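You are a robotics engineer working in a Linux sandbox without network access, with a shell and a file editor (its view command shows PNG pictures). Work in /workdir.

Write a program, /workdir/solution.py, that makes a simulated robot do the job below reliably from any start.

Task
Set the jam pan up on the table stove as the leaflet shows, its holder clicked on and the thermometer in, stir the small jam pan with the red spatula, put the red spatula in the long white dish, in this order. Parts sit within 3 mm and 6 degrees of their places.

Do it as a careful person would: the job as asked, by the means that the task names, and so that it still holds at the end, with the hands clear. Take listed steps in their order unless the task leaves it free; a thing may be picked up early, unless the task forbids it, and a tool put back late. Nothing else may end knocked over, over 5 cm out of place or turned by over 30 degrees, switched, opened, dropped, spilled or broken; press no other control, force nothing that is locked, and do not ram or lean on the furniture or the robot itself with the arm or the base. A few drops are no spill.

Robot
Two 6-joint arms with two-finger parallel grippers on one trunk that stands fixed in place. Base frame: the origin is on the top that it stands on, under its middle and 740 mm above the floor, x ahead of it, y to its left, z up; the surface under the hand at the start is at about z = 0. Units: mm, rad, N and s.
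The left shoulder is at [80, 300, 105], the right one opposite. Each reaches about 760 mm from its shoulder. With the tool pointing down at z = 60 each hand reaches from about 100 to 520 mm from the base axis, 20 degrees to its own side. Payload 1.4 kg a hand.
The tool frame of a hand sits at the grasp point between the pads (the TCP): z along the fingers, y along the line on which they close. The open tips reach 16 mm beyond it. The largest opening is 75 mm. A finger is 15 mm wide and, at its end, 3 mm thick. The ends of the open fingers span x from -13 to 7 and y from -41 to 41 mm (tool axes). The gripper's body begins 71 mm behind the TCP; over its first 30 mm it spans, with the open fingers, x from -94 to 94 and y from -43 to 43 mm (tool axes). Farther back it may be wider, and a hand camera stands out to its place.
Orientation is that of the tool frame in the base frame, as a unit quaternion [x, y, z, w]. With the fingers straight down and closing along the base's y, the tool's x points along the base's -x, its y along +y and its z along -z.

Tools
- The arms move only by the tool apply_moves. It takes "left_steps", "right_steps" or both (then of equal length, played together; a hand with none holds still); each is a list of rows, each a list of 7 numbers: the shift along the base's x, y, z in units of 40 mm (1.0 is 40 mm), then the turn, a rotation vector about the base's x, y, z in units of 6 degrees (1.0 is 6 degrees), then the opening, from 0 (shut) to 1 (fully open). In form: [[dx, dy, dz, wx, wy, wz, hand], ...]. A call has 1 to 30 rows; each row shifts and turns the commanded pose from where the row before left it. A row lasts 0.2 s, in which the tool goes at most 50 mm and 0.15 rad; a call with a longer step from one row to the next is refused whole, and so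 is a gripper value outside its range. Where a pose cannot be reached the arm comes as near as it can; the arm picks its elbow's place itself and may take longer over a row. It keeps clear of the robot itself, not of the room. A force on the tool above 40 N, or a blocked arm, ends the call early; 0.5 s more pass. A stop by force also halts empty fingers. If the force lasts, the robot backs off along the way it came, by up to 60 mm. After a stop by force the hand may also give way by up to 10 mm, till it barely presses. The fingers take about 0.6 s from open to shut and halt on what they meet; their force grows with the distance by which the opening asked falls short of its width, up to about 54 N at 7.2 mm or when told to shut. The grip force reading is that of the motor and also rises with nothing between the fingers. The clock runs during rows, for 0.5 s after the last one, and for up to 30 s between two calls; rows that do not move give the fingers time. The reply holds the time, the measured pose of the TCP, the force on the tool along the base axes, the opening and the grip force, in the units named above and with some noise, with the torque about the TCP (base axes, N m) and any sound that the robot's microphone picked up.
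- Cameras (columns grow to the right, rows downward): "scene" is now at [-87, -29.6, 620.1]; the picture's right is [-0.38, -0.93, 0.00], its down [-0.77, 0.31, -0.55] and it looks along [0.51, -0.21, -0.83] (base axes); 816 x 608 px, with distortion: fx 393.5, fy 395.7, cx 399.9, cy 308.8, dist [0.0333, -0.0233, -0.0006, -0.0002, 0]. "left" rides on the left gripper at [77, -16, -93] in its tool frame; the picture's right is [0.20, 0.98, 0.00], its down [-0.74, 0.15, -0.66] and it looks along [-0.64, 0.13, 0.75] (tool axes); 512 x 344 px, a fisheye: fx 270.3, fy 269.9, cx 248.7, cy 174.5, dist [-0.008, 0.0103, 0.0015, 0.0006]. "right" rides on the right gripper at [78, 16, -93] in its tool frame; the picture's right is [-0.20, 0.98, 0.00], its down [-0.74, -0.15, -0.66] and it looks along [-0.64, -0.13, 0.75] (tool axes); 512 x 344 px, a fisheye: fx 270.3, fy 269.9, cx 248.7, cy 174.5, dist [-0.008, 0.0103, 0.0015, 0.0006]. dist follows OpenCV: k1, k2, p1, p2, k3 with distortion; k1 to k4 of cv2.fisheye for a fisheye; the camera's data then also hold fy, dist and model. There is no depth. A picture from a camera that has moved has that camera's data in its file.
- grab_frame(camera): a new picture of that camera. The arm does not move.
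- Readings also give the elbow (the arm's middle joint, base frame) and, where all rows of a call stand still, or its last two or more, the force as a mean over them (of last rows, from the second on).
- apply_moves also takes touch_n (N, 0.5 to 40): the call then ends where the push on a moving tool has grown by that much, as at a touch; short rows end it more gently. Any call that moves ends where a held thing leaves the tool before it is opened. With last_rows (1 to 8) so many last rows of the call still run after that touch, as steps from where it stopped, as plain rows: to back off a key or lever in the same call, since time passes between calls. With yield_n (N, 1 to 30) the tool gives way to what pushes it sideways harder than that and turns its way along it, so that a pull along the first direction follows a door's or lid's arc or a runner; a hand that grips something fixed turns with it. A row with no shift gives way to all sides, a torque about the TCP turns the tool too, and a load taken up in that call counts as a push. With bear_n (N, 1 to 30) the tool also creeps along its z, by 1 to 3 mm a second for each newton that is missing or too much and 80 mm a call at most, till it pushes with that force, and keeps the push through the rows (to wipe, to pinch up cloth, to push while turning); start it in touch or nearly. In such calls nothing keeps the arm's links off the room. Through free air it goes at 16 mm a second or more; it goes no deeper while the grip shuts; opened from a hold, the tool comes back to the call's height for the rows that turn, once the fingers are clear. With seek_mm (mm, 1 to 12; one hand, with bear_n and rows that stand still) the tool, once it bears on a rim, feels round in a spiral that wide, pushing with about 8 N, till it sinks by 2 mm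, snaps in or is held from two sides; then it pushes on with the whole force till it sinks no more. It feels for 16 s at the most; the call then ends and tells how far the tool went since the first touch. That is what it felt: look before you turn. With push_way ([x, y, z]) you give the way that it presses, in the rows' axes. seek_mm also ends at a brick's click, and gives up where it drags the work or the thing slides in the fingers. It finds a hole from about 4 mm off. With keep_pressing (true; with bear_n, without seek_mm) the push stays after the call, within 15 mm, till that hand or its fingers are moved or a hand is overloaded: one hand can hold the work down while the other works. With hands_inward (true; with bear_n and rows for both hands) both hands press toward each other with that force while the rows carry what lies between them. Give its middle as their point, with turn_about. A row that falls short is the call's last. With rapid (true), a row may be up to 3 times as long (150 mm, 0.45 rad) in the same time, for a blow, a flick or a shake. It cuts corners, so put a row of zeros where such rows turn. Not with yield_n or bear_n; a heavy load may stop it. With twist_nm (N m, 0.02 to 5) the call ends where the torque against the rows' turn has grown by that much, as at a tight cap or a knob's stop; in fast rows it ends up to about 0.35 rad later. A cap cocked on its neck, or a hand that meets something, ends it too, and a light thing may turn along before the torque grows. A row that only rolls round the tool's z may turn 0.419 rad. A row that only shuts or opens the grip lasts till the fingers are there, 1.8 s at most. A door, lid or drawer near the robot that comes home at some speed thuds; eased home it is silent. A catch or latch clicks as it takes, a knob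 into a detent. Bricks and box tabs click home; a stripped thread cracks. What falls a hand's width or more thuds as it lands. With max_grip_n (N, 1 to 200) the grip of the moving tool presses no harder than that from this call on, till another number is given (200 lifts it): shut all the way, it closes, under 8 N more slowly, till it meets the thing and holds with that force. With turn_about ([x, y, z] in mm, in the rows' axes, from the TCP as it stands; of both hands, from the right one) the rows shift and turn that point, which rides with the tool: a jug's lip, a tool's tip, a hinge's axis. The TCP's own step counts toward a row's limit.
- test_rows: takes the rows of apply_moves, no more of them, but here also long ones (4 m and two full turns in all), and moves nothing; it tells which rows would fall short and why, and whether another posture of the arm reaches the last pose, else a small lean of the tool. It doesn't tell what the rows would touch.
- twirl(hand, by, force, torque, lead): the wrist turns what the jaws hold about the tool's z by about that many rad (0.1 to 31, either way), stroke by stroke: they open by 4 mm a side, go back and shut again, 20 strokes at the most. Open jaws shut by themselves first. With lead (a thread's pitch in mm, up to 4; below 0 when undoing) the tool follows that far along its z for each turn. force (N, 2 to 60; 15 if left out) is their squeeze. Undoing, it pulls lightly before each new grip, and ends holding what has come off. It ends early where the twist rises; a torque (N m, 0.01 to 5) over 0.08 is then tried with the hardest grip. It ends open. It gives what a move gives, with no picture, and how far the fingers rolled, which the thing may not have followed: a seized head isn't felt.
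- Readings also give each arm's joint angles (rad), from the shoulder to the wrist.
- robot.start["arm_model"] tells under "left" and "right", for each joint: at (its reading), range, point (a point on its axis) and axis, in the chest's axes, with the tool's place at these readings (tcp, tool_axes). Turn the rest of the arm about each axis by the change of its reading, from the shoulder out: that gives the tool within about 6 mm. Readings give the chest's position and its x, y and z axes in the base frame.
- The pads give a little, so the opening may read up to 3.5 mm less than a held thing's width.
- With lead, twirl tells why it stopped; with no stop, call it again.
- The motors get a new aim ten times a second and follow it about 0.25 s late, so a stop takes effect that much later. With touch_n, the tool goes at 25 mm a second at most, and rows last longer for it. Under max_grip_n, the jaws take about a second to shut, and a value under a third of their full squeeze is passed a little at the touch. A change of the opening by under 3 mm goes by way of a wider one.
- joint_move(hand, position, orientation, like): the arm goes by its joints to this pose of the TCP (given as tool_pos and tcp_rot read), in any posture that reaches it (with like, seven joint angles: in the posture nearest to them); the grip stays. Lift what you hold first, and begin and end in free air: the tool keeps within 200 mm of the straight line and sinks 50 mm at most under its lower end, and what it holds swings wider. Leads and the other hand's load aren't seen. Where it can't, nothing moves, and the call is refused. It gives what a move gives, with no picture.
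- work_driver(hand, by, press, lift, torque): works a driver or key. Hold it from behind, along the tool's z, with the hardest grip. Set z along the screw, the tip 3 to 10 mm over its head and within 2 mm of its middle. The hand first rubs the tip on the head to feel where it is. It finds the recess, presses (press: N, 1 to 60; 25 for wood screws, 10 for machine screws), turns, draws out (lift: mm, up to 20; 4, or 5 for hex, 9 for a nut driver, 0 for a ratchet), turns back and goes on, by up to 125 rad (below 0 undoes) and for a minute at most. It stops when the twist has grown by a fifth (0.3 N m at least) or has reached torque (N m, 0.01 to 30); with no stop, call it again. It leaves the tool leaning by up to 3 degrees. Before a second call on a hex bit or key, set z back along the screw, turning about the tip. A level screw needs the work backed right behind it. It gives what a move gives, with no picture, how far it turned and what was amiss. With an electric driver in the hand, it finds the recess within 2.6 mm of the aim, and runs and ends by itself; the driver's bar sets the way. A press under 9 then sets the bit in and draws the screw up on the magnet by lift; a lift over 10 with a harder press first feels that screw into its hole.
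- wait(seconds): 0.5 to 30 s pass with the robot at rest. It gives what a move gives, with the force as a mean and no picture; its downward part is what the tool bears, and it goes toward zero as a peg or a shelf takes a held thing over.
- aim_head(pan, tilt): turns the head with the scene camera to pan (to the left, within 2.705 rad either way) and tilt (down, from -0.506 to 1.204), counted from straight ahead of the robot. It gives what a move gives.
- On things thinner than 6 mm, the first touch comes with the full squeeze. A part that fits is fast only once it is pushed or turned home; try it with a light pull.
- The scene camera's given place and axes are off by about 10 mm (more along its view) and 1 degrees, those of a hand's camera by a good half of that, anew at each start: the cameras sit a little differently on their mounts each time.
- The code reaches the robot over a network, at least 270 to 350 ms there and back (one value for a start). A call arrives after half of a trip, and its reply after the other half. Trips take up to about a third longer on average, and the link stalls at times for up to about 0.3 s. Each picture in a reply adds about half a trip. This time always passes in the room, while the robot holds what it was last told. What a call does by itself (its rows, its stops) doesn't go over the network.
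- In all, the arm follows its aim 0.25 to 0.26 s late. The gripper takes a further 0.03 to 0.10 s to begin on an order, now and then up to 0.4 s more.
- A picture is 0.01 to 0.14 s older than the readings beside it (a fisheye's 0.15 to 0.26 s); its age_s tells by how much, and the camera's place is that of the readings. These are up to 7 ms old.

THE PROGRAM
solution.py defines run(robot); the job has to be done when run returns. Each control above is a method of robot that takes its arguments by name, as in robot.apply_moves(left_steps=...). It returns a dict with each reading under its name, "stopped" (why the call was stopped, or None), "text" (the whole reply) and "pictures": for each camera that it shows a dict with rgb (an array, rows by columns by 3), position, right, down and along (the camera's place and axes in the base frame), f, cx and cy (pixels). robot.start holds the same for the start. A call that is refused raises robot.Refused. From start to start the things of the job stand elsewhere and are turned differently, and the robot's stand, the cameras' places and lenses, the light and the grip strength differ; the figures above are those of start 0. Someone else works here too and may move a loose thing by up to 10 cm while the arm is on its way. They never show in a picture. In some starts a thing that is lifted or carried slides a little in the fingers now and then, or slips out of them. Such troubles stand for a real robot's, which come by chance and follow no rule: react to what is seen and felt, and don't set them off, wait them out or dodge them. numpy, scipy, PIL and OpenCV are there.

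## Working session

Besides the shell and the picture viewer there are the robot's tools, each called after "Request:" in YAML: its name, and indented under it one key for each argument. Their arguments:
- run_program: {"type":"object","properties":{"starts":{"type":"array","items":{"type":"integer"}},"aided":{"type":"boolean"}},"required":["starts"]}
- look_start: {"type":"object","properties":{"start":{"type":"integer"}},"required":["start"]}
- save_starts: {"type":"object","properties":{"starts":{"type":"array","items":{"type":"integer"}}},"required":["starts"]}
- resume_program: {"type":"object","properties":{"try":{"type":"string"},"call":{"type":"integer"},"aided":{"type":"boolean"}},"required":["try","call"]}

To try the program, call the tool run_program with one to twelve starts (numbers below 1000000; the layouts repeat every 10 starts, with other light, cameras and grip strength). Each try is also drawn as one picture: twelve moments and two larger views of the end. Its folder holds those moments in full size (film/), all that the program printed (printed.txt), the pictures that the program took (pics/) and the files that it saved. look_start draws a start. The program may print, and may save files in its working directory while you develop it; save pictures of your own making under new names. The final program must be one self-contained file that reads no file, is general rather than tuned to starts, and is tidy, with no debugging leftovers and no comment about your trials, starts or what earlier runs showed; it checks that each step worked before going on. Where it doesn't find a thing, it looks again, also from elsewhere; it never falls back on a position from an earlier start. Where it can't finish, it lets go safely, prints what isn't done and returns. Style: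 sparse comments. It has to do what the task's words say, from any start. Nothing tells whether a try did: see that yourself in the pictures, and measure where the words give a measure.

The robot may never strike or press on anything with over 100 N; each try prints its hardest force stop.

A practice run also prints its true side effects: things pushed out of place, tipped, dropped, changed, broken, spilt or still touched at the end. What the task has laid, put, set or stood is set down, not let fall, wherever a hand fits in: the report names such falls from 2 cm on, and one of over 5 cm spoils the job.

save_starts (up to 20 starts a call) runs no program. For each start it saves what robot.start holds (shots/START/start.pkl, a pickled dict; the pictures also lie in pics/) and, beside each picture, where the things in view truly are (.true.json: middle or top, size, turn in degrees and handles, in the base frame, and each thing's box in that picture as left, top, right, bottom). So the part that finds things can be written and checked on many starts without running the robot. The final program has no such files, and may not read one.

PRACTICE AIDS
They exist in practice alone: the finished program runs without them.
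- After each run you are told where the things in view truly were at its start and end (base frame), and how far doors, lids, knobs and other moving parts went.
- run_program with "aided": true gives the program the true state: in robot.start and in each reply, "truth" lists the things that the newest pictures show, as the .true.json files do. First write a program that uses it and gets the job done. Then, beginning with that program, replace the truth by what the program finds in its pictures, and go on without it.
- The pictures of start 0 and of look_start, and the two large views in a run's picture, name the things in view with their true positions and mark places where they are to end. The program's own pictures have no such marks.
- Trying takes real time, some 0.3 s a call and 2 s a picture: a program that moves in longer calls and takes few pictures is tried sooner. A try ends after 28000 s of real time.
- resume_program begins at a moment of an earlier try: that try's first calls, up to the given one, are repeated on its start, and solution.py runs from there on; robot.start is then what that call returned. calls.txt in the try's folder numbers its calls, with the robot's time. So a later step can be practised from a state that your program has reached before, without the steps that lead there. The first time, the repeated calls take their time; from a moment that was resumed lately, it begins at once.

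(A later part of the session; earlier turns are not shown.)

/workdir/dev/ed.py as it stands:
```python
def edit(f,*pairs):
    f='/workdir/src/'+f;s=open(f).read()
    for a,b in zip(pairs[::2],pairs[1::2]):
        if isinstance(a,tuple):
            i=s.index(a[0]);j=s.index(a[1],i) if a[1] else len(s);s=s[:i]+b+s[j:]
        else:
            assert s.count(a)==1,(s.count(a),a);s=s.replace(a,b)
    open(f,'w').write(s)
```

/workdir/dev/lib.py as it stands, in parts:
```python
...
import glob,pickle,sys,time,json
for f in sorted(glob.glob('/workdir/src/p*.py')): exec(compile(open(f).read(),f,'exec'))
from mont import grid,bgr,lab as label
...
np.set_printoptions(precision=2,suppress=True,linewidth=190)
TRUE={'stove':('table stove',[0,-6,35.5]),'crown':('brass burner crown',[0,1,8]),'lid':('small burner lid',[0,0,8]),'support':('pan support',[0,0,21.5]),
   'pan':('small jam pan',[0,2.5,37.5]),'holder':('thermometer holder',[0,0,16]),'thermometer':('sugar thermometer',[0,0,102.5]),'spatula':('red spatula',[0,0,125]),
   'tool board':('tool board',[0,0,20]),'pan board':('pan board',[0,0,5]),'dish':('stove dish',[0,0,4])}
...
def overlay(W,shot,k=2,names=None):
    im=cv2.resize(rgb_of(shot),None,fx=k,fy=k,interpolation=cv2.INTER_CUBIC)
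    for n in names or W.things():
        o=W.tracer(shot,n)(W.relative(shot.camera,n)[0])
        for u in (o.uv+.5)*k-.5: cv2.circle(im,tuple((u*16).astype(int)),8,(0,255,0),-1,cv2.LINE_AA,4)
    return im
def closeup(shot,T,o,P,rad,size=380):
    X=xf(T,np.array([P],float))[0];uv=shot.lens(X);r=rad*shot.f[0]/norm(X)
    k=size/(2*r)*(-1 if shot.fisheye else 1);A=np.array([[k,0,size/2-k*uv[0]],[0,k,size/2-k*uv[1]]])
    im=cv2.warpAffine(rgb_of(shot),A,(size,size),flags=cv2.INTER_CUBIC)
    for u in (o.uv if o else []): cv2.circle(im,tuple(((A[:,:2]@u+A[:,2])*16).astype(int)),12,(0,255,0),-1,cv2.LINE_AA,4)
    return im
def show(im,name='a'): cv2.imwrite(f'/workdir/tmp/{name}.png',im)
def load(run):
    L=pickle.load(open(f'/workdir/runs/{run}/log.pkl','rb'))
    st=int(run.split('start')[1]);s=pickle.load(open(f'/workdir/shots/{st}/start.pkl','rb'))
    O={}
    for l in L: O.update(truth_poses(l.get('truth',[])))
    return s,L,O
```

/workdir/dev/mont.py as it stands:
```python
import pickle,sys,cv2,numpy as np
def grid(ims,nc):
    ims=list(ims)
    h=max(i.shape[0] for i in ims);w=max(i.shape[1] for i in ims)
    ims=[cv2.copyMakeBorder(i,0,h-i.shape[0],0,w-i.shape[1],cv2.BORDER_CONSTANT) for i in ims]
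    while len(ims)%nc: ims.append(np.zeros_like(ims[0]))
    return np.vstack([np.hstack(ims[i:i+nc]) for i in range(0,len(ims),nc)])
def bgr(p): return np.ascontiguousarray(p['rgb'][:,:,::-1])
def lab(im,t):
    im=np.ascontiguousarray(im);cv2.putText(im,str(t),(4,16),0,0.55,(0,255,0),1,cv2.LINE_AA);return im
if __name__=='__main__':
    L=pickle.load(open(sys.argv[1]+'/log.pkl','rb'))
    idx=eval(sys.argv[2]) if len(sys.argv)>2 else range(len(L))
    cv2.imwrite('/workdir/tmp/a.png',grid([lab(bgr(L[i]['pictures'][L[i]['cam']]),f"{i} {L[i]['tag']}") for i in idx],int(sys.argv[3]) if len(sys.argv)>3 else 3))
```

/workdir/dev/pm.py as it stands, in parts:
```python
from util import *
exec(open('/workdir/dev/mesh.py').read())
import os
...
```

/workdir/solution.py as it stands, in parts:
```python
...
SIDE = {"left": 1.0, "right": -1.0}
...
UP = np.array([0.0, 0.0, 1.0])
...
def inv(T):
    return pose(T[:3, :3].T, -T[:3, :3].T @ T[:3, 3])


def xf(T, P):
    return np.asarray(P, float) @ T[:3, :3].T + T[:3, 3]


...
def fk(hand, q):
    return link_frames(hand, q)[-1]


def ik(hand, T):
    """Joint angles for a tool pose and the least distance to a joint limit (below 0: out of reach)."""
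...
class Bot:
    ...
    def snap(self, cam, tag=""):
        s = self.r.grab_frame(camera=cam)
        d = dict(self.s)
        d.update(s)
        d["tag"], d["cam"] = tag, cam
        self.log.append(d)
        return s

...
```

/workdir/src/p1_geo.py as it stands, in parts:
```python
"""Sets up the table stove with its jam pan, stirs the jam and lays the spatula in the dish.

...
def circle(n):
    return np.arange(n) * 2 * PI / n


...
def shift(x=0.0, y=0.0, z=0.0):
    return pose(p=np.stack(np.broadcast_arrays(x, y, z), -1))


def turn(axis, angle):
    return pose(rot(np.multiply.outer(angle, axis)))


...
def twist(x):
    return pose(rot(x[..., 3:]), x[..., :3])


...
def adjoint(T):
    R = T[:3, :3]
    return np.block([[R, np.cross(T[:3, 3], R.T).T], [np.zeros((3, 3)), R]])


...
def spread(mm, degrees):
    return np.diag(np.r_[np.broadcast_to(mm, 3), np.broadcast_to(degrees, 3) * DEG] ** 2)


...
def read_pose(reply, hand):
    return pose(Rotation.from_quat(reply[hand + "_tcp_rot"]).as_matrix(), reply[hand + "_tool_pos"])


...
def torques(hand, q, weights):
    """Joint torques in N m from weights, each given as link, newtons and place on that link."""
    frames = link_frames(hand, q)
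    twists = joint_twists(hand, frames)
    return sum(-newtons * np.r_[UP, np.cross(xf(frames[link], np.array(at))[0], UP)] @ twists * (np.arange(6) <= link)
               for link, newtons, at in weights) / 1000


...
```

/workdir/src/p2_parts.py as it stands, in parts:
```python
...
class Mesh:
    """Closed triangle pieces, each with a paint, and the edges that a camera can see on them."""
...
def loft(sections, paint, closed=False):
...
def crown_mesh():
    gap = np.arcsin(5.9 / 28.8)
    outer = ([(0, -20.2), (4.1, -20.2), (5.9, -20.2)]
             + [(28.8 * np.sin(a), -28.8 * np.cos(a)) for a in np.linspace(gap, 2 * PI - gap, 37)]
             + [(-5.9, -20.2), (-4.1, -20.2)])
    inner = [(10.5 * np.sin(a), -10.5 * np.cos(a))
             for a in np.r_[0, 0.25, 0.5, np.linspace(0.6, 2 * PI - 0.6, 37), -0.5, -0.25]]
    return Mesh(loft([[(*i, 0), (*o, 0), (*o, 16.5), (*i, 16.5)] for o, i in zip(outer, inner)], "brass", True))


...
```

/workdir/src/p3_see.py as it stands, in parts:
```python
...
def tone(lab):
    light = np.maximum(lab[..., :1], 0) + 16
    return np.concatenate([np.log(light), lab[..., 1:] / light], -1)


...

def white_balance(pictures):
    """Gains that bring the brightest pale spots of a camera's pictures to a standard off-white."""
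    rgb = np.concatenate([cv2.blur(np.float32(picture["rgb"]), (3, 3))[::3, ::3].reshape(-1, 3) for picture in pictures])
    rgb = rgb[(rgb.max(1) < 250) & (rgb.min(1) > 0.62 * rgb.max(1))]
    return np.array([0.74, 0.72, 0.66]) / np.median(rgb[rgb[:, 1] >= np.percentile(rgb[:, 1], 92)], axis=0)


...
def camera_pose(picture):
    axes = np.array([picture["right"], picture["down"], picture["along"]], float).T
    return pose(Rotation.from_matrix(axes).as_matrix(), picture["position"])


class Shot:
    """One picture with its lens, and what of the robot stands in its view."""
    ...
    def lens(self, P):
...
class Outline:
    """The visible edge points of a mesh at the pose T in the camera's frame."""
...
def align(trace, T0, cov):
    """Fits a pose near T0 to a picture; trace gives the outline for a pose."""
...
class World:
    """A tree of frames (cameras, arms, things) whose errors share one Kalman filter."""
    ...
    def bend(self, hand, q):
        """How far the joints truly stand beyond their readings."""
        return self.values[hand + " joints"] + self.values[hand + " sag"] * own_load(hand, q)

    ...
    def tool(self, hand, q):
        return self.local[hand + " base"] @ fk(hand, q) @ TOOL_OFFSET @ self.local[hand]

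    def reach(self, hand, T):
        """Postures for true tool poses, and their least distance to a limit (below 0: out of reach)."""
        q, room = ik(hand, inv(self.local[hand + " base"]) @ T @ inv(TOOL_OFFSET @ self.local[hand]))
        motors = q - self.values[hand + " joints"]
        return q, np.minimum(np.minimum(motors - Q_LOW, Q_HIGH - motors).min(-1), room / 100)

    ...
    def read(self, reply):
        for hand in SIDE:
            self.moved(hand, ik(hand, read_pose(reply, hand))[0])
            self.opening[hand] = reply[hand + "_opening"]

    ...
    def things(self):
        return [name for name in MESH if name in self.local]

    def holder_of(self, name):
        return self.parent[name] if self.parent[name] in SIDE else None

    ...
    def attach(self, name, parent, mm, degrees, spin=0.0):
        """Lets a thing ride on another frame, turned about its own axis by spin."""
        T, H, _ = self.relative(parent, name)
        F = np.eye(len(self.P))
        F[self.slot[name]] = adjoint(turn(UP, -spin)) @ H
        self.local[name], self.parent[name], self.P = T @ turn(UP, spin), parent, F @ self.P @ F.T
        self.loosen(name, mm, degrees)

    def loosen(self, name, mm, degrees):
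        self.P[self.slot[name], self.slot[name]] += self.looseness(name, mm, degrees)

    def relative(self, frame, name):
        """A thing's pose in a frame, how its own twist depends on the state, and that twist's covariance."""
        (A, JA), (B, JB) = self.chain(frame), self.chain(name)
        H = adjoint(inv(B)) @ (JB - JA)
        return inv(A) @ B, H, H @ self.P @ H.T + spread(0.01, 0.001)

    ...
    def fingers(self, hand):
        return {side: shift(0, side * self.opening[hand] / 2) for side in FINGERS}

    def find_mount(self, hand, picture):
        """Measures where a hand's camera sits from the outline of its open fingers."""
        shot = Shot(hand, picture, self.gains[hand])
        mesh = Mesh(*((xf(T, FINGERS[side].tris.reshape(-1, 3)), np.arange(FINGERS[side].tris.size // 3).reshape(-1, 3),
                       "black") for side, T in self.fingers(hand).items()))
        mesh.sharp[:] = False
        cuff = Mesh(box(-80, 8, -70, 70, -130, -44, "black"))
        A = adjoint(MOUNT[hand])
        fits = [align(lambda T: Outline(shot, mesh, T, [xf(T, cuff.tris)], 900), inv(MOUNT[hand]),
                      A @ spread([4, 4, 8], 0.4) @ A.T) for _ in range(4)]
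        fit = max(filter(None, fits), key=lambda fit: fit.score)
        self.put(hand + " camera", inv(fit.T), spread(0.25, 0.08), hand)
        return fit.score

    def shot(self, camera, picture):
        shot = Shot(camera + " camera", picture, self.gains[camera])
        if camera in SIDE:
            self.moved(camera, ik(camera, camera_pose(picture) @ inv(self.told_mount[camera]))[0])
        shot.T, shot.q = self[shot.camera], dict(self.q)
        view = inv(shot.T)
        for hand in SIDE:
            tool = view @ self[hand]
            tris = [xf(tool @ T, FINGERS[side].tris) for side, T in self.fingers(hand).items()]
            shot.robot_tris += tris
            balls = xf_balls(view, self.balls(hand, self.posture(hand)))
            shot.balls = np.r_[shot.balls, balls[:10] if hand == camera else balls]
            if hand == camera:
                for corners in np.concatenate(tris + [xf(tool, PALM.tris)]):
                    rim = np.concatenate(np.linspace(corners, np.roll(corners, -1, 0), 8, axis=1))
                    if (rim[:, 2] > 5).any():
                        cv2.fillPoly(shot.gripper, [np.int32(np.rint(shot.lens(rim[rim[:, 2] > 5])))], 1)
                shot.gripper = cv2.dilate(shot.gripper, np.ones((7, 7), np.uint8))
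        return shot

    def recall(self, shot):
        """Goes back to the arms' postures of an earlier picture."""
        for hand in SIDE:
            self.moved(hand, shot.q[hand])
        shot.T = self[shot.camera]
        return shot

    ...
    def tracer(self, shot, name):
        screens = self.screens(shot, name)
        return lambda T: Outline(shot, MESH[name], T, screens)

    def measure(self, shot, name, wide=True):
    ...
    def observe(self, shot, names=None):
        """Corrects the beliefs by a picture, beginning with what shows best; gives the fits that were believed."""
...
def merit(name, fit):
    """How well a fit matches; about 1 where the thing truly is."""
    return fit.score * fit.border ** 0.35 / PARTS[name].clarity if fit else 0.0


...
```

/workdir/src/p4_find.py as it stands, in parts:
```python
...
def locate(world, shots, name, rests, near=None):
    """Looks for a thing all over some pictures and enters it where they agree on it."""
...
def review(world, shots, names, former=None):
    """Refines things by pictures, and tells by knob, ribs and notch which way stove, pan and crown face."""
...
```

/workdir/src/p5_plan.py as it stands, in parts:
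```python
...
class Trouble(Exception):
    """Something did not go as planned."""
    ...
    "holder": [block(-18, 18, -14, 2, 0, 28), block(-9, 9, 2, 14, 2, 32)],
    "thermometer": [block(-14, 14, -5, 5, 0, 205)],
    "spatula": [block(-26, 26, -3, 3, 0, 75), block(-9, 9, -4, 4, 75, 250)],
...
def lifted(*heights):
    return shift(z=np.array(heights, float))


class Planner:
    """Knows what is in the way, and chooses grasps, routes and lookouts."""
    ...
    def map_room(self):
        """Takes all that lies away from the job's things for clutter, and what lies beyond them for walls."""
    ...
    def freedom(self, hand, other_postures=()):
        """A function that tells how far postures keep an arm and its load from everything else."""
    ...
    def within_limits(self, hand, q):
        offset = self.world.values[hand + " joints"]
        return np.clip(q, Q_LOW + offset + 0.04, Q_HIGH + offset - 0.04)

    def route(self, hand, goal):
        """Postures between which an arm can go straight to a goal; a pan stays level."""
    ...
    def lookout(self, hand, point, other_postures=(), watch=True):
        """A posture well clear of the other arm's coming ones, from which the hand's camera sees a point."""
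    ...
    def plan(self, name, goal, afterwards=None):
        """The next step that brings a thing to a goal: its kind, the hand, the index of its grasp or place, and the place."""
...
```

```bash
cd /workdir/dev; cat > t.py <<'E'
from ed import edit
edit('p3_see.py',
('    def find_mount','        view = inv(shot.T)\n        for hand'),'''    def find_mount(self, hand, pictures):
        """Measures where a hand's camera sits from the outline of its open fingers."""
        mesh = Mesh(*((xf(T, FINGERS[side].tris.reshape(-1, 3)), np.arange(FINGERS[side].tris.size // 3).reshape(-1, 3),
                       "black") for side, T in self.fingers(hand).items()))
        mesh.sharp[:] = False
        cuff, A = Mesh(box(-80, 8, -70, 70, -130, -44, "black")), adjoint(MOUNT[hand])
        fits = [align(lambda T: Outline(shot, mesh, T, [xf(T, cuff.tris)], 900), inv(MOUNT[hand]),
                      A @ spread([4, 4, 8], 0.4) @ A.T)
                for shot in 2 * [Shot(hand, picture, self.gains[hand]) for picture in pictures]]
        fit = max(filter(None, fits), key=lambda fit: fit.score)
        self.put(hand + " camera", inv(fit.T), spread(0.25, 0.08), hand)

    def shot(self, camera, picture, q=None):
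        shot = Shot(camera + " camera", picture, self.gains[camera])
        shot.q = dict(q or self.q)
        if camera in SIDE:
            shot.q[camera] = ik(camera, camera_pose(picture) @ inv(self.told_mount[camera]))[0]
        self.recall(shot)
''')
E
python t.py
cat > ../src/p6_move.py <<'E'
# Moving

FRICTION = np.radians([0.42, 0.8, 0.9, 0.75, 0.85, 0.85])
STIFFNESS = np.array([80, 80, 80, 20, 10, 10])
LEAST_STEP = np.radians([0.03, 0.04, 0.04, 0.06, 0.08, 0.15])


class Arm:
    """One arm. Its joints are soft and sticky, so each is led by a learnt offset and friction."""

    def __init__(self, robot, world, hand):
        self.robot, self.world, self.hand = robot, world, hand
        self.aim, self.jaws = read_pose(robot.start, hand), 75.0
        self.lead = np.c_[np.zeros(6), FRICTION]
        self.doubt = np.tile(np.eye(2) * (0.3 * DEG) ** 2, (6, 1, 1))
        self.bearing, self.heard = 0.0, ""

    def play(self, aims, **options):
        rows = []
        for T in aims:
            step = np.r_[(T - self.aim)[:3, 3] / 40, six(T @ inv(self.aim))[3:] / (6 * DEG)]
            parts = int(max(norm(step[:3]) / 1.24, norm(step[3:]) / 1.42)) + 1
            rows += [(step / parts).tolist() + [float(self.jaws / 75)]] * parts
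            self.aim = T
        for first in range(0, len(rows), 30):
            try:
                reply = self.robot.apply_moves(**{self.hand + "_steps": rows[first:first + 30]}, **options)
            except self.robot.Refused as refusal:
                self.halt(refusal)
            self.world.read(reply)
            self.heard += reply["text"]
            if reply["stopped"]:
                self.halt(reply["stopped"])

    def halt(self, reason):
        """Takes the present pose for the aim after a call that ended early."""
        self.aim = fk(self.hand, self.world.q[self.hand])
        self.doubt[:, 0, 0] += DEG ** 2
        raise Trouble(f"the {self.hand} arm stopped: {reason}")

    def yielding(self, q):
        """How far the joints give way under the force that the hand bears on its load."""
        world, riders = self.world, self.world.riders(self.hand)
        at = xf(world.local[riders[0]], MESH[riders[0]].middle)[0] if riders else np.zeros(3)
        return torques(self.hand, q, [(6, self.bearing, at)]) / STIFFNESS

    def follow(self, path, pace=1.0, free=True):
        """Goes through postures and comes to rest on the last; free tells that nothing is touched."""
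        world, hand = self.world, self.hand
        path = np.vstack([world.posture(hand), path])
        path = np.concatenate(np.linspace(path[:-1], path[1:], 5, axis=1))
        steps = np.diff(fk(hand, path), axis=0)
        effort = np.r_[0, np.max([norm(steps[:, :3, 3], axis=1) / 44, norm(steps[:, :3, :3], axis=(1, 2)) / 0.19,
                                  np.abs(np.diff(path, axis=0)).max(1) / 0.2], 0).cumsum()] / pace
        calls = int(effort[-1] / 22) + 1
        count = int(effort[-1] / calls + min(effort[-1], 2)) + 1
        speeds = np.minimum(np.arange(1, count + 1), np.arange(count, 0, -1)).clip(0, 3)
        for call in range(calls):
            at = (call + speeds.cumsum() / speeds.sum()) * effort[-1] / calls
            self.drive(np.array([np.interp(at, effort, column) for column in path.T]).T, free)

    def drive(self, postures, free):
        world, hand = self.world, self.hand
        before, at, way, aims = world.q[hand], world.posture(hand), np.zeros(6), []
        for q in postures:
            going = np.abs(q - at) > LEAST_STEP
            way[going], at[going] = np.sign(q - at)[going], q[going]
            motors = at - world.bend(hand, at - world.bend(hand, at)) + BACKLASH * way
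            motors = np.where(way == 0, before, motors)
            slack = motors + self.lead[:, 0] - self.yielding(q)
            aims.append(slack + self.lead[:, 1] * way)
        aims = np.clip(aims + [aims[-1], aims[-1], slack], Q_LOW + 0.005, Q_HIGH - 0.005)
        self.play(fk(hand, aims))
        self.last = before, motors, way, aims
        if free:
            self.learn(motors - world.q[hand], way, np.abs(motors - before).max())

    def learn(self, shortfall, way, distance):
        self.doubt += np.eye(2) * DEG ** 2 * (0.04 ** 2 + 0.15 ** 2 * min(distance / 0.4, 1))
        for j in np.flatnonzero(way):
            h = np.array([1, way[j]])
            gain = self.doubt[j] @ h / (h @ self.doubt[j] @ h + (0.04 * DEG) ** 2)
            self.lead[j] += gain * np.clip(shortfall[j], -2 * DEG, 2 * DEG)
            self.doubt[j] -= np.outer(gain, h @ self.doubt[j])
        self.lead[:, 1] = self.lead[:, 1].clip(0.4 * FRICTION, 3 * FRICTION)

    def glide(self, T, pace=0.4, free=True):
        """Goes to a true tool pose in a straight line."""
        here = self.world[self.hand]
        path, margin = self.world.reach(self.hand, here @ twist(np.linspace(0, six(inv(here) @ T), 7)[1:]))
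        if margin.min() < -0.2:
            raise Trouble(f"the {self.hand} arm does not reach")
        self.follow(path, pace, free)

    def grip(self, opening, force=200):
        self.jaws = opening
        self.play([self.aim], max_grip_n=force)


E
cat > ../src/p7_job.py <<'E'
# The job

CAMERAS = ("scene", *SIDE)
SURVEY = np.radians([(-20, -18, 98, 80, 95, 20), (5, -10, 90, 80, 90, 0), (30, -18, 98, 80, 85, -20)])
# base: what a part's place is on; rise: from how high it goes down into it; press: how far beyond it is aimed.
Seat = namedtuple("Seat", "base poses costs rise press")
SEATS = {
    "crown": Seat("stove", lifted(PLATE), 0, 21, 2),
    "lid": Seat("crown", shift(z=10.2) @ turn(UP, circle(24)), 0, 11, 1.5),
    "support": Seat("stove", shift(z=PLATE) @ turn(UP, circle(4) + PI / 4), 0, 8, 2),
    "pan": Seat("stove", lifted(PLATE + 35.4), 0, 12, 2),
    "holder": Seat("pan", shift(0, 71.3) @ lifted(58.7), 0, 21, 2),
    "thermometer": Seat("holder", shift(0, -6.35, -54.7) @ turn(UP, circle(2)), [0, 12], 90, 1)}


def apart(A, B, points, weights=(1, 1, 1)):
    return norm((xf(A, points) - xf(B, points)) * weights, axis=-1).max(-1)


class Cook:
    def __init__(self, robot):
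        self.robot, self.world = robot, World(robot.start)
        self.planner = Planner(self.world)
        self.arms = {hand: Arm(robot, self.world, hand) for hand in SIDE}

    def picture(self, camera):
        return self.robot.grab_frame(camera=camera)["pictures"][camera]

    def snap(self, camera):
        return self.world.shot(camera, self.picture(camera))

    def look(self, cameras, names):
        """Measures things in new pictures; gives those that were seen."""
        return {name for camera in cameras for name in self.world.observe(self.snap(camera), names)}

    def travel(self, hand, q):
        self.arms[hand].follow(self.planner.route(hand, q), 0.45 if "pan" in self.world.riders(hand) else 1)

    def approach(self, hand, T, watched=None):
        """Brings a hand to a pose; the other one makes room, and turns its camera on a point to be watched."""
        world, planner, other = self.world, self.planner, OTHER[hand]
        q = planner.within_limits(hand, world.reach(hand, T)[0])
        way = np.linspace(world.posture(hand), q, 7)[1:]
        if not world.riders(other) and planner.freedom(other, way)(world.posture(other)[None])[0] < 35:
            self.travel(other, planner.lookout(other, T[:3, 3], way, False))
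        self.travel(hand, q)
        if watched is not None:
            self.arms[other].jaws = 75
            self.travel(other, planner.lookout(other, watched))

    def survey(self):
        world, views = self.world, []
        for hand, arm in self.arms.items():
            arm.glide(shift(z=25) @ world[hand], free=False)
        for posture in SURVEY:
            for hand in SIDE:
                self.travel(hand, posture)
            views += [(camera, self.picture(camera), dict(world.q)) for camera in CAMERAS]
        for camera in CAMERAS:
            pictures = [picture for source, picture, _ in views if source == camera]
            world.gains[camera] = white_balance(pictures)
            if camera in SIDE:
                world.find_mount(camera, pictures)
        shots = [world.shot(*view) for view in views]
        for name in list(MESH)[:5]:
            locate(world, shots[::3], name, PARTS[name].rests)
        for shot in shots:
            world.observe(world.recall(shot))
        for name in MESH:
            if name not in world.local and not locate(world, shots, name, PARTS[name].rests):
                raise Trouble(f"the {name} is not to be seen")
        review(world, shots, MESH)
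        self.planner.map_room()

    def steer(self, hand, target, look, points, tolerance, weights=(1, 1, 1)):
        """Moves and looks by turns till points on the tool are where a target pose has them."""
        for attempt in range(8):
            if attempt == 0 or error > tolerance * (1 + 0.12 * attempt):
                self.arms[hand].glide(target())
                look()
                error = apart(self.world[hand], target(), points, weights)
            else:
                return
        raise Trouble(f"the {hand} hand does not settle")

    def sight(self, names, cameras, helpers=()):
        """Looks with some cameras, and with the others too till all named things have been seen."""
        missing = set(names) - self.look(cameras, [*names, *helpers])
        for camera in CAMERAS:
            if missing and camera not in cameras:
                missing -= self.look([camera], [*names, *helpers])
        if missing:
            raise Trouble(f"the {min(missing)} is not where it was")

    def take(self, name, hand, k):
        world, arm, grip = self.world, self.arms[hand], GRIPS[name]
        giver, tips = world.holder_of(name), np.array([(0, -20, 12), (0, 20, 12)])

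        def look():
            self.sight([name], [hand])

        def target(back):
            return lambda: world[name] @ grip.grasps[k] @ shift(z=-back)

        arm.jaws = min(grip.widths[k] + 22, 75)
        self.approach(hand, target(55)())
        look()
        if name == "crown":
            review(world, [self.snap(hand)], [name], {name: world[name]})
        if apart(world[hand], target(55)(), tips) > 30:
            return
        self.steer(hand, target(25), look, tips, 2.5)
        self.steer(hand, target(0), look, tips, 1.2)
        arm.grip(0, grip.force)
        if abs(world.opening[hand] + 1.5 - grip.widths[k]) > 4.5:
            self.release(hand, grip.opening)
            raise Trouble(f"the fingers missed the {name}")
        world.attach(name, hand, 1.5, 2)
        if giver:
            self.release(giver)
        else:
            arm.bearing = grip.weight
            arm.glide(shift(z=30) @ world[hand], 0.3)
        world.loosen(name, 1, 2)
        look()

    def release(self, hand, opening=None):
        arm = self.arms[hand]
        arm.grip(opening or min(self.world.opening[hand] + 20, 75))
        arm.glide(self.world[hand] @ BACK_OFF)

    def put(self, name, hand, base, place, rise, press, tolerance):
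        """Sets a held thing down at a place on a base."""
        world, arm = self.world, self.arms[hand]
        skin = MESH[name].skin
        heights = xf(place, skin)[:, 2]
        foot = skin[heights < heights.min() + 12]
        watched = xf(world[base] @ place, foot).mean(0) + rise * UP if name in ("pan", "thermometer") and base else None

        def look():
            world.loosen(name, 0.3, 0.3)
            self.sight([name, base or name], [hand] if watched is None else [hand, OTHER[hand]],
                       ["stove", "pan"] if base in ("holder", "crown") else [])

        def target(height):
            return lambda: shift(z=height) @ world[base] @ place @ inv(world.local[name])

        self.approach(hand, target(rise + 15)(), watched)
        world.loosen(name, 1, 1)
        look()
        self.steer(hand, target(rise), look, xf(world.local[name], foot), tolerance, (1, 1, 0.4))
        arm.glide(target(-press)(), 0.25, False)
        look()
        arm.bearing = 0
        arm.glide(world[hand], free=False)
        world.attach(name, base, 1, 2)
        self.release(hand)
        look()

    def bring(self, name, goal, afterwards=None):
        """Takes a thing and changes grasps till a goal is in reach; gives the hand and the goal's index."""
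        for _ in range(12):
            kind, hand, k, place = self.planner.plan(name, goal(), afterwards)
            if kind == "finish":
                return hand, k
            if kind == "take":
                self.take(name, hand, k)
            elif kind == "rest":
                self.put(name, hand, None, place, 12, 3, 4)
            else:
                self.approach(hand, place @ inv(self.world.local[name]))
                self.take(name, OTHER[hand], k)
        raise Trouble(f"the {name} does not come into the right grasp")

    def fit(self, name):
        world, seat = self.world, SEATS[name]
        hand, k = self.bring(name, lambda: Places(world[seat.base] @ seat.poses, seat.costs, lifted(0, seat.rise + 10)))
        self.put(name, hand, seat.base, seat.poses[k], seat.rise, seat.press, 0.9)


def run(robot):
    cook = Cook(robot)
    cook.survey()
    for name in SEATS:
        cook.fit(name)
E
cat > tail.py <<'E'


# ---- development harness ----
import pickle, copy, time, traceback, sys, os
np.set_printoptions(precision=1, suppress=True, linewidth=200)
TRUE={'stove':('table stove',[0,-6,35.5]),'crown':('brass burner crown',[0,1,8]),'lid':('small burner lid',[0,0,8]),'support':('pan support',[0,0,21.5]),
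   'pan':('small jam pan',[0,2.5,37.5]),'holder':('thermometer holder',[0,0,16]),'thermometer':('sugar thermometer',[0,0,102.5]),'spatula':('red spatula',[0,0,125])}
def sixd(T): return six(T)*[1,1,1,1/DEG,1/DEG,1/DEG]
class Spy:
    def __init__(s, robot):
        s.r, s.start, s.Refused, s.n, s.t, s.truth = robot, robot.start, robot.Refused, 0, 0, {}
    def __getattr__(s, name):
        def call(**k):
            s.n += 1
            r = getattr(s.r, name)(**k)
            s.t = r.get('time', s.t)
            if name == 'grab_frame':
                s.truth.update({t['name']: t for t in r.get('truth', [])})
            else:
                s.reply = r
                odd = [l for l in r['text'].split('\n') if l.split(':')[0] not in KNOWN]
                if odd or r['stopped']: say('  TEXT', r['stopped'], ' | '.join(odd)[:400])
            return r
        return call
KNOWN = set()
LOG = {'obs': [], 'drive': []}
def say(*a): print('%d %.0f' % (SPY.n, SPY.t), *a, flush=True)
def hook(cls, name):
    def deco(f):
        old = getattr(cls, name)
        setattr(cls, name, lambda self, *a, **k: f(old, self, *a, **k))
    return deco
@hook(World, 'shot')
def _(old, W, camera, picture, q=None):
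    LOG['obs'].append(dict(n=SPY.n, cam=camera, world=copy.deepcopy(W), truth=list(SPY.truth.values()), q=q, pic=dict(picture, rgb=cv2.imencode('.png', picture['rgb'])[1])))
    return old(W, camera, picture, q)
@hook(World, 'observe')
def _(old, W, shot, names=None):
    before = {n: W.relative(shot.camera, n)[0] for n in W.things()}
    seen = old(W, shot, names)
    if names and len(names) < 9:
        LOG['obs'][-1]['names'] = list(names)
        say('    see#%d' % (len(LOG['obs']) - 1), shot.camera[:-7], *['%s %.2f/%.2f d%.1f' % (n[:5], merit(n, seen[n]), seen[n].share, apart(before[n], W.relative(shot.camera, n)[0], MESH[n].skin)) if n in seen else n[:5] + ' --' for n in dict.fromkeys(names)])
    return seen
@hook(Arm, 'drive')
def _(old, A, postures, free):
    lead = A.lead.copy()
    old(A, postures, free)
    W, h = A.world, A.hand
    LOG['drive'].append(dict(n=SPY.n, hand=h, last=A.last, q=W.q[h], lead=lead, free=free, bearing=A.bearing, yielding=A.yielding(postures[-1]), F=np.r_[SPY.reply[h + '_force'], SPY.reply[h + '_torque']]))
    say('    go', h[0], len(postures), W[h][:3, 3].round(), 'off', (W[h] - W.tool(h, postures[-1]))[:3, 3], 'dq', np.array2string((W.q[h] - A.last[1]) / DEG * 100, precision=0), 'F', SPY.reply[h + '_force'], 'op', W.opening[h])
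@hook(Arm, 'grip')
def _(old, A, *a):
    old(A, *a); say('   grip', A.hand, a, A.world.opening[A.hand], SPY.reply[A.hand + '_finger_force'])
@hook(Planner, 'plan')
def _(old, P, name, *a):
    r = old(P, name, *a); say('PLAN', name, r[:3], '%.1f' % P.total); return r
@hook(Cook, 'steer')
def _(old, C, hand, target, *a, **k):
    n = SPY.n
    try: return old(C, hand, target, *a, **k)
    finally: say('  steer', SPY.n - n, 'calls', sixd(inv(C.world[hand]) @ target()))
def report(C):
    W = C.world
    for n, s in SEATS.items():
        if W.parent.get(n) == s.base: say(' SEAT', n, min((sixd(inv(W[s.base] @ S) @ W[n]) for S in s.poses), key=norm))
def save_state(C, tag):
    arms = {h: {k: v for k, v in vars(a).items() if k != 'robot'} for h, a in C.arms.items()}
    pickle.dump((C.world.__dict__, {k: v for k, v in vars(C.planner).items() if k in ('first', 'unknown')}, {h: {k: v for k, v in a.items() if k != 'world'} for h, a in arms.items()}, SPY.n, SPY.first), open('state_%s.pkl' % tag, 'wb'))
    say('STATE', tag, 'cpu %.0f' % time.process_time())
@hook(Cook, 'fit')
def _(old, C, name):
    if name in SKIP: return
    if name == STOP: raise KeyboardInterrupt
    save_state(C, name); old(C, name); report(C)
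@hook(Cook, 'survey')
def _(old, C):
    if not RESUME: return old(C)
    w, p, arms, SPY.n, _ = STATE
    vars(C.world).update(w); vars(C.planner).update(p); C.planner.map_room()
    for h in SIDE: vars(C.arms[h]).update(arms[h])
real_run = run
def run(robot):
    global SPY, STATE
    SPY = Spy(robot)
    if RESUME:
        STATE = pickle.load(open(RESUME, 'rb')); SPY.start = STATE[-1]
    SPY.first = SPY.start
    KNOWN.update(SPY.start)
    try: real_run(SPY)
    except KeyboardInterrupt: pass
    except Exception: traceback.print_exc(file=sys.stdout)
    finally:
        for o in LOG['obs']: o['world'] = vars(o['world'])
        pickle.dump(LOG, open('log.pkl', 'wb')); say('END cpu %.0f' % time.process_time()); print(' ' * 2500)
E
cat > mk.py <<'E'
"""mk.py [stop=NAME] [resume=RUN:NAME] | final"""
import sys,glob
src=''.join(open(f).read() for f in sorted(glob.glob('/workdir/src/p*.py')))
a=dict(x.split('=') for x in sys.argv[1:] if '=' in x)
if 'final' not in sys.argv:
    order=['crown','lid','support','pan','holder','thermometer','stir','lay']
    res,skip=None,[]
    if 'resume' in a:
        r,n=a['resume'].split(':');res=f'/workdir/runs/{r}/state_{n}.pkl';skip=order[:order.index(n)]
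        import pickle;print('call',pickle.load(open(res,'rb'))[3])
    src+=open('/workdir/dev/tail.py').read()+f"STOP={a.get('stop')!r}\nRESUME={res!r}\nSKIP={skip!r}\n"
    if 'extra' in a: src+=open('/workdir/dev/'+a['extra']).read()
compile(src,'s','exec');open('/workdir/solution.py','w').write(src);print(src.count('\n'),'lines')
E
python mk.py stop=pan; python -m pyflakes ../solution.py 2>&1 | head
```

```text
1624 lines
python3.13: No module named pyflakes
```

Request:
run_program:
  starts: [1]
  aided: true

```text
start 1: the program ran to its end; ended at 76 s after 31 calls; force stops 0; side effects: stove crown is still touched; picture: runs/008_start1/film.png
truly, at the start (base frame, mm): table stove middle [273.0, 44.0, 36.0], turned 166.0 degrees; brass burner crown middle [347.0, -210.0, 18.0], turned -17.0 degrees; small burner lid middle [442.0, -206.0, 20.0], turned -177.0 degrees; pan support middle [257.0, 362.0, 32.0], turned 128.0 degrees; small jam pan middle [481.0, 385.0, 48.0], turned -90.0 degrees; sugar thermometer middle [362.0, -390.0, 28.0], turned -87.0 degrees; thermometer holder middle [239.0, -215.0, 40.0], turned -87.0 degrees; red spatula middle [351.0, -305.0, 28.0], turned -87.0 degrees; stove dish top [595.0, -330.0, 4.0], turned -90.0 degrees; tool board middle [360.0, -290.0, 20.0], turned -87.0 degrees; pan board middle [390.0, 360.0, 5.0], turned -90.0 degrees; long white dish middle [595.0, -330.0, 8.0], turned -90.0 degrees; checked tea towel middle [330.0, -528.0, 26.0], its own corners [[342.0, -460.0, 1.0], [235.0, -494.0, 1.0], [270.0, -588.0, 1.0], [355.0, -480.0, 38.0]], 21% lying open; blue t-shirt middle [354.0, 610.0, 32.0], its own corners (two of the hem, then the upper outer ends) [[350.0, 689.0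, 1.0], [358.0, 617.0, 1.0], [256.0, 561.0, 1.0], [431.0, 665.0, 1.0]], the middle of its top edge [332.0, 526.0, 5.0], 20% lying open; table stove leaflet middle [670.0, 45.0, 133.0], turned -90.0 degrees; green jar cloth middle [628.0, 615.0, 15.0], its own corners [[594.0, 658.0, 3.0], [609.0, 524.0, 35.0], [683.0, 519.0, 10.0], [699.0, 663.0, 1.0]], 39% lying open
truly, at the end (base frame, mm): table stove middle [273.0, 44.0, 36.0], turned 166.0 degrees; brass burner crown middle [346.0, -211.0, 43.0], turned -18.0 degrees; small burner lid middle [442.0, -206.0, 20.0], turned -177.0 degrees; pan support middle [257.0, 362.0, 32.0], turned 128.0 degrees; small jam pan middle [481.0, 385.0, 48.0], turned -90.0 degrees; sugar thermometer middle [362.0, -390.0, 28.0], turned -87.0 degrees; thermometer holder middle [239.0, -215.0, 40.0], turned -87.0 degrees; red spatula middle [351.0, -305.0, 28.0], turned -87.0 degrees; stove dish top [595.0, -330.0, 4.0], turned -90.0 degrees; tool board middle [360.0, -290.0, 20.0], turned -87.0 degrees; long white dish middle [595.0, -330.0, 8.0], turned -90.0 degrees; pan board middle [390.0, 360.0, 5.0], turned -90.0 degrees; checked tea towel middle [330.0, -528.0, 26.0], its own corners [[342.0, -460.0, 1.0], [235.0, -494.0, 1.0], [270.0, -588.0, 1.0], [355.0, -480.0, 38.0]], 21% lying open; table stove leaflet middle [670.0, 45.0, 133.0], turned -90.0 degrees
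```

```bash
cd /workdir; cut -c1-260 runs/008_start1/printed.txt | sed 's/ *$//'
```

```text
1 2   TEXT None left joints allow a turn about the tool's z of: [2.094, -2.094]
1 2     go l 3 [395. 293. 146.] off [-0.6  0.   1.1] dq [ -2. -43.  31. -19. -11. -13.] F [-1.1, 0.2, -1.2] op 75.1
2 4   TEXT None right joints allow a turn about the tool's z of: [2.094, -2.094]
2 4     go r 4 [ 396. -294.  153.] off [1.2 0.  0.5] dq [ 11. -57.  57. -86.   1.  -0.] F [-1.9, -0.2, -1.1] op 75.1
3 7   TEXT None left joints allow a turn about the tool's z of: [2.618, -1.745]
3 7     go l 8 [256. 373. 221.] off [-0.6 -0.3 -0.7] dq [-12.   2.  11.   9. -21. -18.] F [0.4, -0.7, -0.9] op 75.1
4 10   TEXT None right joints allow a turn about the tool's z of: [1.745, -2.618]
4 10     go r 8 [ 256. -372.  221.] off [-0.6  1.  -0.8] dq [ 17. -26.  36.  -9.   7.  35.] F [0.0, -0.2, 0.3] op 75.1
8 15   TEXT None left joints allow a turn about the tool's z of: [2.094, -2.094]
8 15     go l 8 [303. 279. 230.] off [ 0.8  0.5 -1.3] dq [-14.  36.  -3.  -1.  -4. -10.] F [0.4, 0.4, -0.8] op 75.1
9 18   TEXT None right joints allow a turn about the tool's z of: [2.269, -2.094]
9 18     go r 8 [ 301. -279.  230.] off [-0.3 -0.2 -1.2] dq [ 3. 35. -9. 34. 14. 16.] F [-0.4, -0.6, -1.0] op 75.1
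13 22   TEXT None left joints allow a turn about the tool's z of: [1.745, -2.618]
13 22     go l 8 [241. 193. 223.] off [ 0.1 -0.4  1. ] dq [ 21.  -4. -19.  -1.  16.  -4.] F [0.1, 0.6, 0.2] op 75.1
14 25   TEXT None right joints allow a turn about the tool's z of: [2.618, -1.745]
14 25     go r 8 [ 242. -193.  222.] off [0.5 0.1 0.3] dq [-11.  -4.  -2. -13. -20. -41.] F [0.5, -0.3, 0.6] op 75.1
17 25 STATE crown cpu 45
17 25 PLAN crown ('take', 'right', np.int64(56)) 3.9
18 60   TEXT None right joints allow a turn about the tool's z of: [3.665, -0.524]
18 60     go r 12 [ 338. -200.   83.] off [-0.2  1.2  1.8] dq [ 15. -35.  -5.  -3. -10.  24.] F [-1.7, -0.6, 0.2] op 75.1
19 60     see#9 right crown 0.67/1.00 d2.0
20 60     see#10 right crown 0.67/1.00 d0.3
21 64   TEXT None right joints allow a turn about the tool's z of: [3.665, -0.524]
21 64     go r 4 [ 342. -208.   54.] off [ 0.3 -0.1  0.9] dq [  5. -18.   7.  -5.  20. -19.] F [-0.1, -0.8, 0.0] op 75.1
22 64     see#11 right crown 0.71/1.00 d1.7
22 64   steer 2 calls [-0.7 -0.9  0.2 -0.1 -0.1  0.2]
23 66   TEXT None right joints allow a turn about the tool's z of: [3.665, -0.524]
23 66     go r 3 [ 346. -213.   30.] off [1.3 0.  1.4] dq [-11.  13. -49.  38.  13.  -4.] F [0.7, 1.1, 0.1] op 75.1
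24 66     see#12 right crown 0.75/1.00 d0.5
25 69   TEXT None right joints allow a turn about the tool's z of: [3.665, -0.524]
25 69     go r 1 [ 346. -213.   28.] off [ 1.5  0.8 -0.3] dq [ -8.  26. -29. -15. -11. -23.] F [1.6, 1.0, 1.1] op 75.1
26 69     see#13 right crown 0.73/1.00 d0.1
26 69   steer 4 calls [ 0.5  1.3 -0.3 -0.   0.2 -0.2]
27 72   TEXT None left_mean force: [-0.03, 0.14, 0.27] | right_mean force: [1.7, 1.39, 1.4] | right joints allow a turn about the tool's z of: [3.665, -0.524]
27 72    grip right (0, 25) 57.0 20.5
28 74   TEXT None right joints allow a turn about the tool's z of: [3.665, -0.524]
28 74     go r 5 [ 345. -214.   53.] off [-1.5 -1.6 -5.3] dq [-12.  87.  24.  -4.   6.   4.] F [1.1, 0.9, -1.6] op 57.0
29 74     see#14 right crown --
30 74     see#15 scene crown --
31 74     see#16 left crown --
Traceback (most recent call last):
  File "solution.py", line 1616, in run
    try: real_run(SPY)
         ~~~~~~~~^^^^^
  File "solution.py", line 1526, in run
    cook.fit(name)
    ~~~~~~~~^^^^^^
  File "solution.py", line 1557, in <lambda>
    setattr(cls, name, lambda self, *a, **k: f(old, self, *a, **k))
                                             ~^^^^^^^^^^^^^^^^^^^^
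  File "solution.py", line 1601, in _
    save_state(C, name); old(C, name); report(C)
                         ~~~^^^^^^^^^
  File "solution.py", line 1518, in fit
    hand, k = self.bring(name, lambda: Places(world[seat.base] @ seat.poses, seat.costs, lifted(0, seat.rise + 10)))
              ~~~~~~~~~~^^^^^^^^^^^^^^^^^^^^^^^^^^^^^^^^^^^^^^^^^^^^^^^^^^^^^^^^^^^^^^^^^^^^^^^^^^^^^^^^^^^^^^^^^^^^
  File "solution.py", line 1508, in bring
    self.take(name, hand, k)
    ~~~~~~~~~^^^^^^^^^^^^^^^
  File "solution.py", line 1466, in take
    look()
    ~~~~^^
  File "solution.py", line 1441, in look
    self.sight([name], [hand])
    ~~~~~~~~~~^^^^^^^^^^^^^^^^
  File "solution.py", line 1434, in sight
    raise Trouble(f"the {min(missing)} is not where it was")
<run_path>.Trouble: the crown is not where it was
31 74 END cpu 46
```

```bash
cd /workdir/dev; sed -i "s/if l.split(':')\[0\] not in KNOWN\]/if l.split(':')[0] not in KNOWN and 'joints allow' not in l and 'mean force' not in l]/" tail.py
cat >> lib.py <<'E'
_logs={}
def getlog(run):
    run=glob.glob(f'/workdir/runs/{run}*')[0] if not os.path.exists(f'/workdir/runs/{run}') else f'/workdir/runs/{run}'
    if run not in _logs: _logs.clear();_logs[run]=pickle.load(open(run+'/log.pkl','rb'))
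    return _logs[run]
def replay(run,i):
    import copy
    o=getlog(run)['obs'][i];W=World.__new__(World);vars(W).update(copy.deepcopy(o['world']))
    pic=dict(o['pic'],rgb=cv2.imdecode(o['pic']['rgb'],1))
    return W,W.shot(o['cam'],pic,o['q']),o
E
cat > v.py <<'E'
"""v.py run i[:name] ...  overlay (whole picture or close-up on a thing; raw + fitted)"""
from lib import *
ims=[]
for a in sys.argv[2:]:
    i,*n=a.split(':');W,sh,o=replay(sys.argv[1],int(i))
    if not n:
        im=overlay(W,sh,1.5 if sh.fisheye else 768/816);im=im[:516] 
        ims.append(label(im,a));continue
    n=n[0];T,_,S=W.relative(sh.camera,n);f=W.measure(sh,n)
    print(a,o['cam'],'sd',np.sqrt(np.diag(S))*[1,1,1,57,57,57],f and ('merit %.2f score %.2f border %.2f count %d share %.2f'%(merit(n,f),f.score,f.border,f.count,f.share),sixd(inv(T)@f.T)))
    T=f.T if f else T
    im=np.hstack([closeup(sh,T,x,MESH[n].middle,MESH[n].radius*1.3,384) for x in (None,W.tracer(sh,n)(T))])
    ims.append(label(im,a))
h=max(im.shape[0] for im in ims);ims=[np.pad(im,((0,h-im.shape[0]),(0,768-im.shape[1]),(0,0))) for im in ims]
if len(ims)>1 and len(ims)%2: ims.append(0*ims[0])
show(np.vstack([np.hstack(ims[i:i+2]) for i in range(0,len(ims),2)]))
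E
grep -n "def lab" -A4 mont.py; python v.py 008 9:crown 13:crown 14:crown 14
```

```text
9:def lab(im,t):
10-    im=np.ascontiguousarray(im);cv2.putText(im,str(t),(4,16),0,0.55,(0,255,0),1,cv2.LINE_AA);return im
11-if __name__=='__main__':
12-    L=pickle.load(open(sys.argv[1]+'/log.pkl','rb'))
13-    idx=eval(sys.argv[2]) if len(sys.argv)>2 else range(len(L))
9:crown right sd [1.53 1.75 1.45 1.25 1.22 3.36] ('merit 0.67 score 0.39 border 0.40 count 219 share 1.00', array([-0.33,  0.89,  1.2 ,  0.87,  0.23, -2.42]))
13:crown right sd [0.37 0.37 0.66 0.84 0.95 0.86] ('merit 0.73 score 0.41 border 0.43 count 305 share 1.00', array([ 0.01,  0.22, -0.02,  0.3 ,  0.21, -0.01]))
14:crown right sd [1.53 1.54 1.89 2.34 2.37 1.57] ('merit 0.59 score 0.36 border 0.35 count 280 share 0.92', array([ 1.22,  0.9 ,  0.04,  0.71, -0.02,  0.07]))
```

View /workdir/tmp/a.png

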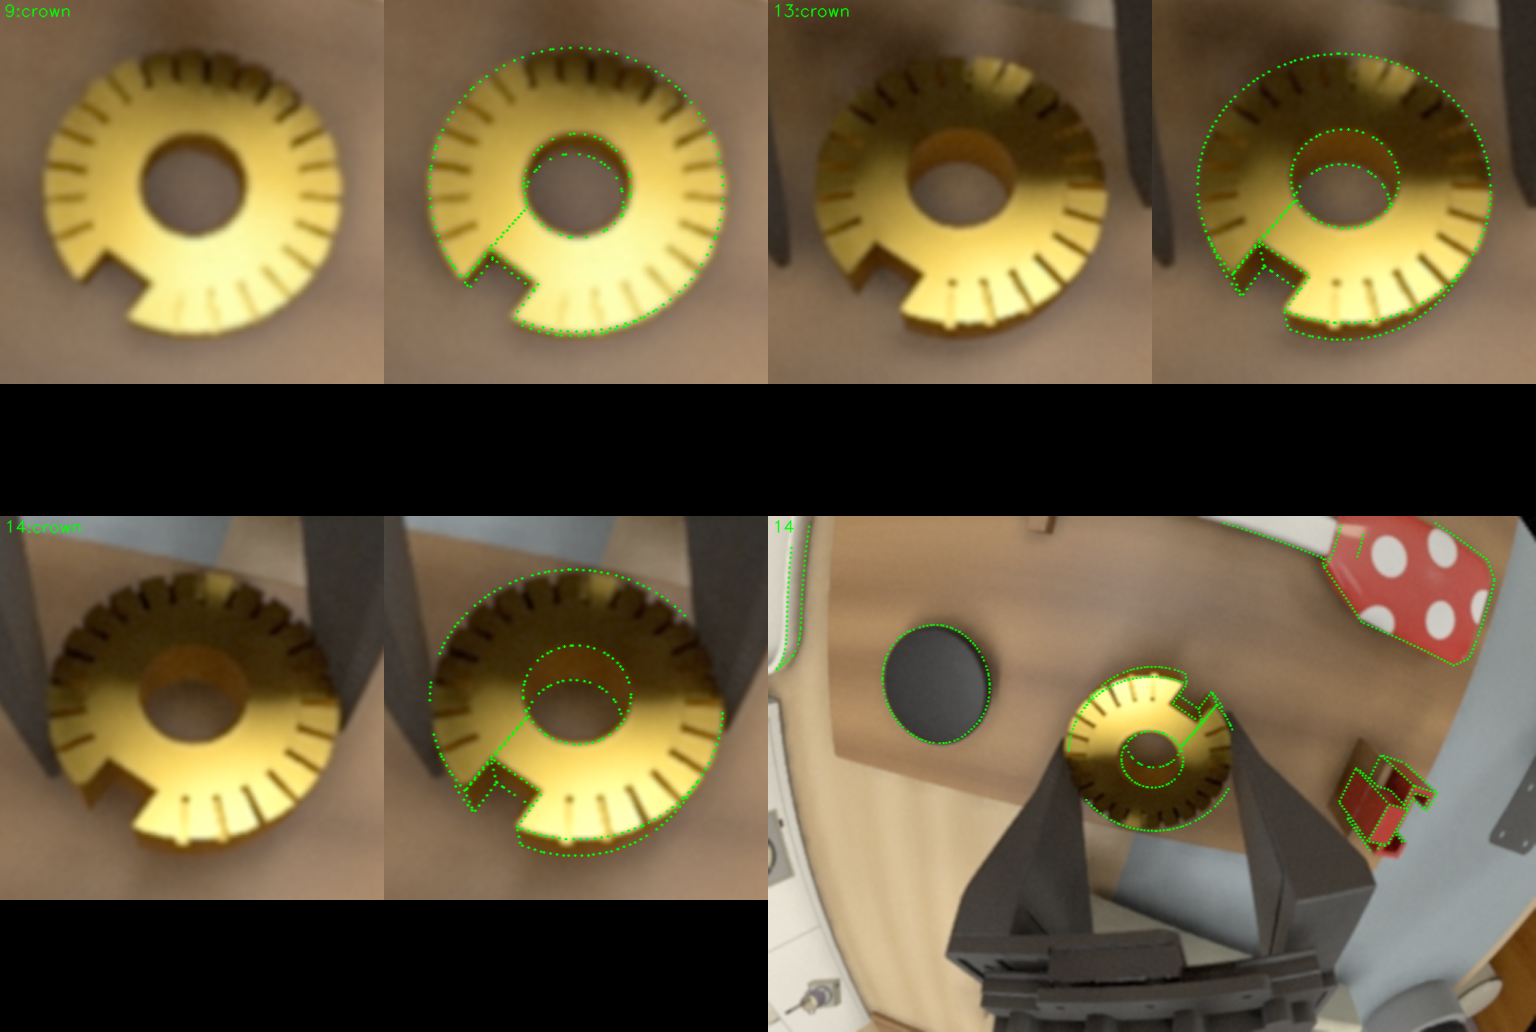

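```bash
cd /workdir/dev; cat > t.py <<'E'
from ed import edit
edit('p2_parts.py',('    outer = ([(0, -20.2)','    return Mesh(loft([[(*i'),'''    outer = [(5.9, -20.2), *((28.8 * np.sin(a), -28.8 * np.cos(a)) for a in np.linspace(gap, 2 * PI - gap, 37)), (-5.9, -20.2)]
    inner = [(10.5 * np.sin(a), -10.5 * np.cos(a)) for a in np.r_[0, 0.3, np.linspace(0.62, 2 * PI - 0.62, 39), -0.3]]
    outer = [(0, -20.2), (3, -20.2), *outer, (-3, -20.2)]
''')
E
python t.py; cat > t.py <<'E'
from lib import *
for i in (9,13,14):
    W,sh,o=replay('008',i);T=W.measure(sh,'crown').T
    P=np.array([(18*np.cos(a),18*np.sin(a),16.5) for a in circle(10)])
    print(tone(cv2.remap(sh.lab,np.float32(sh.lens(xf(T,P)))[None],None,1))[0].T)
    print('board',tone(sh.lab[100,260]))
E
python t.py
```

```text
[[ 4.7   4.58  4.39  3.98  4.02  4.24  4.38  4.54  4.69  4.73]
 [-0.1   0.02  0.06  0.09  0.1   0.07  0.05  0.03 -0.09 -0.13]
 [ 0.51  0.68  0.71  0.71  0.71  0.71  0.71  0.7   0.53  0.42]]
board [3.63 0.15 0.29]
[[ 4.53  3.41  3.08  3.31  3.13  3.13  3.73  4.23  4.58  4.69]
 [ 0.04  0.15  0.21  0.12  0.14  0.18  0.09  0.07  0.03 -0.08]
 [ 0.7   0.64  0.4   0.56  0.41  0.43  0.72  0.71  0.7   0.59]]
board [3.61 0.24 0.46]
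[[ 4.54  3.37  3.13  3.12  3.08  3.09  3.73  4.27  4.64  4.71]
 [ 0.05  0.15  0.18  0.13  0.14  0.18  0.09  0.07 -0.   -0.12]
 [ 0.7   0.65  0.43  0.41  0.37  0.39  0.7   0.7   0.68  0.57]]
board [3.62 0.27 0.54]
```

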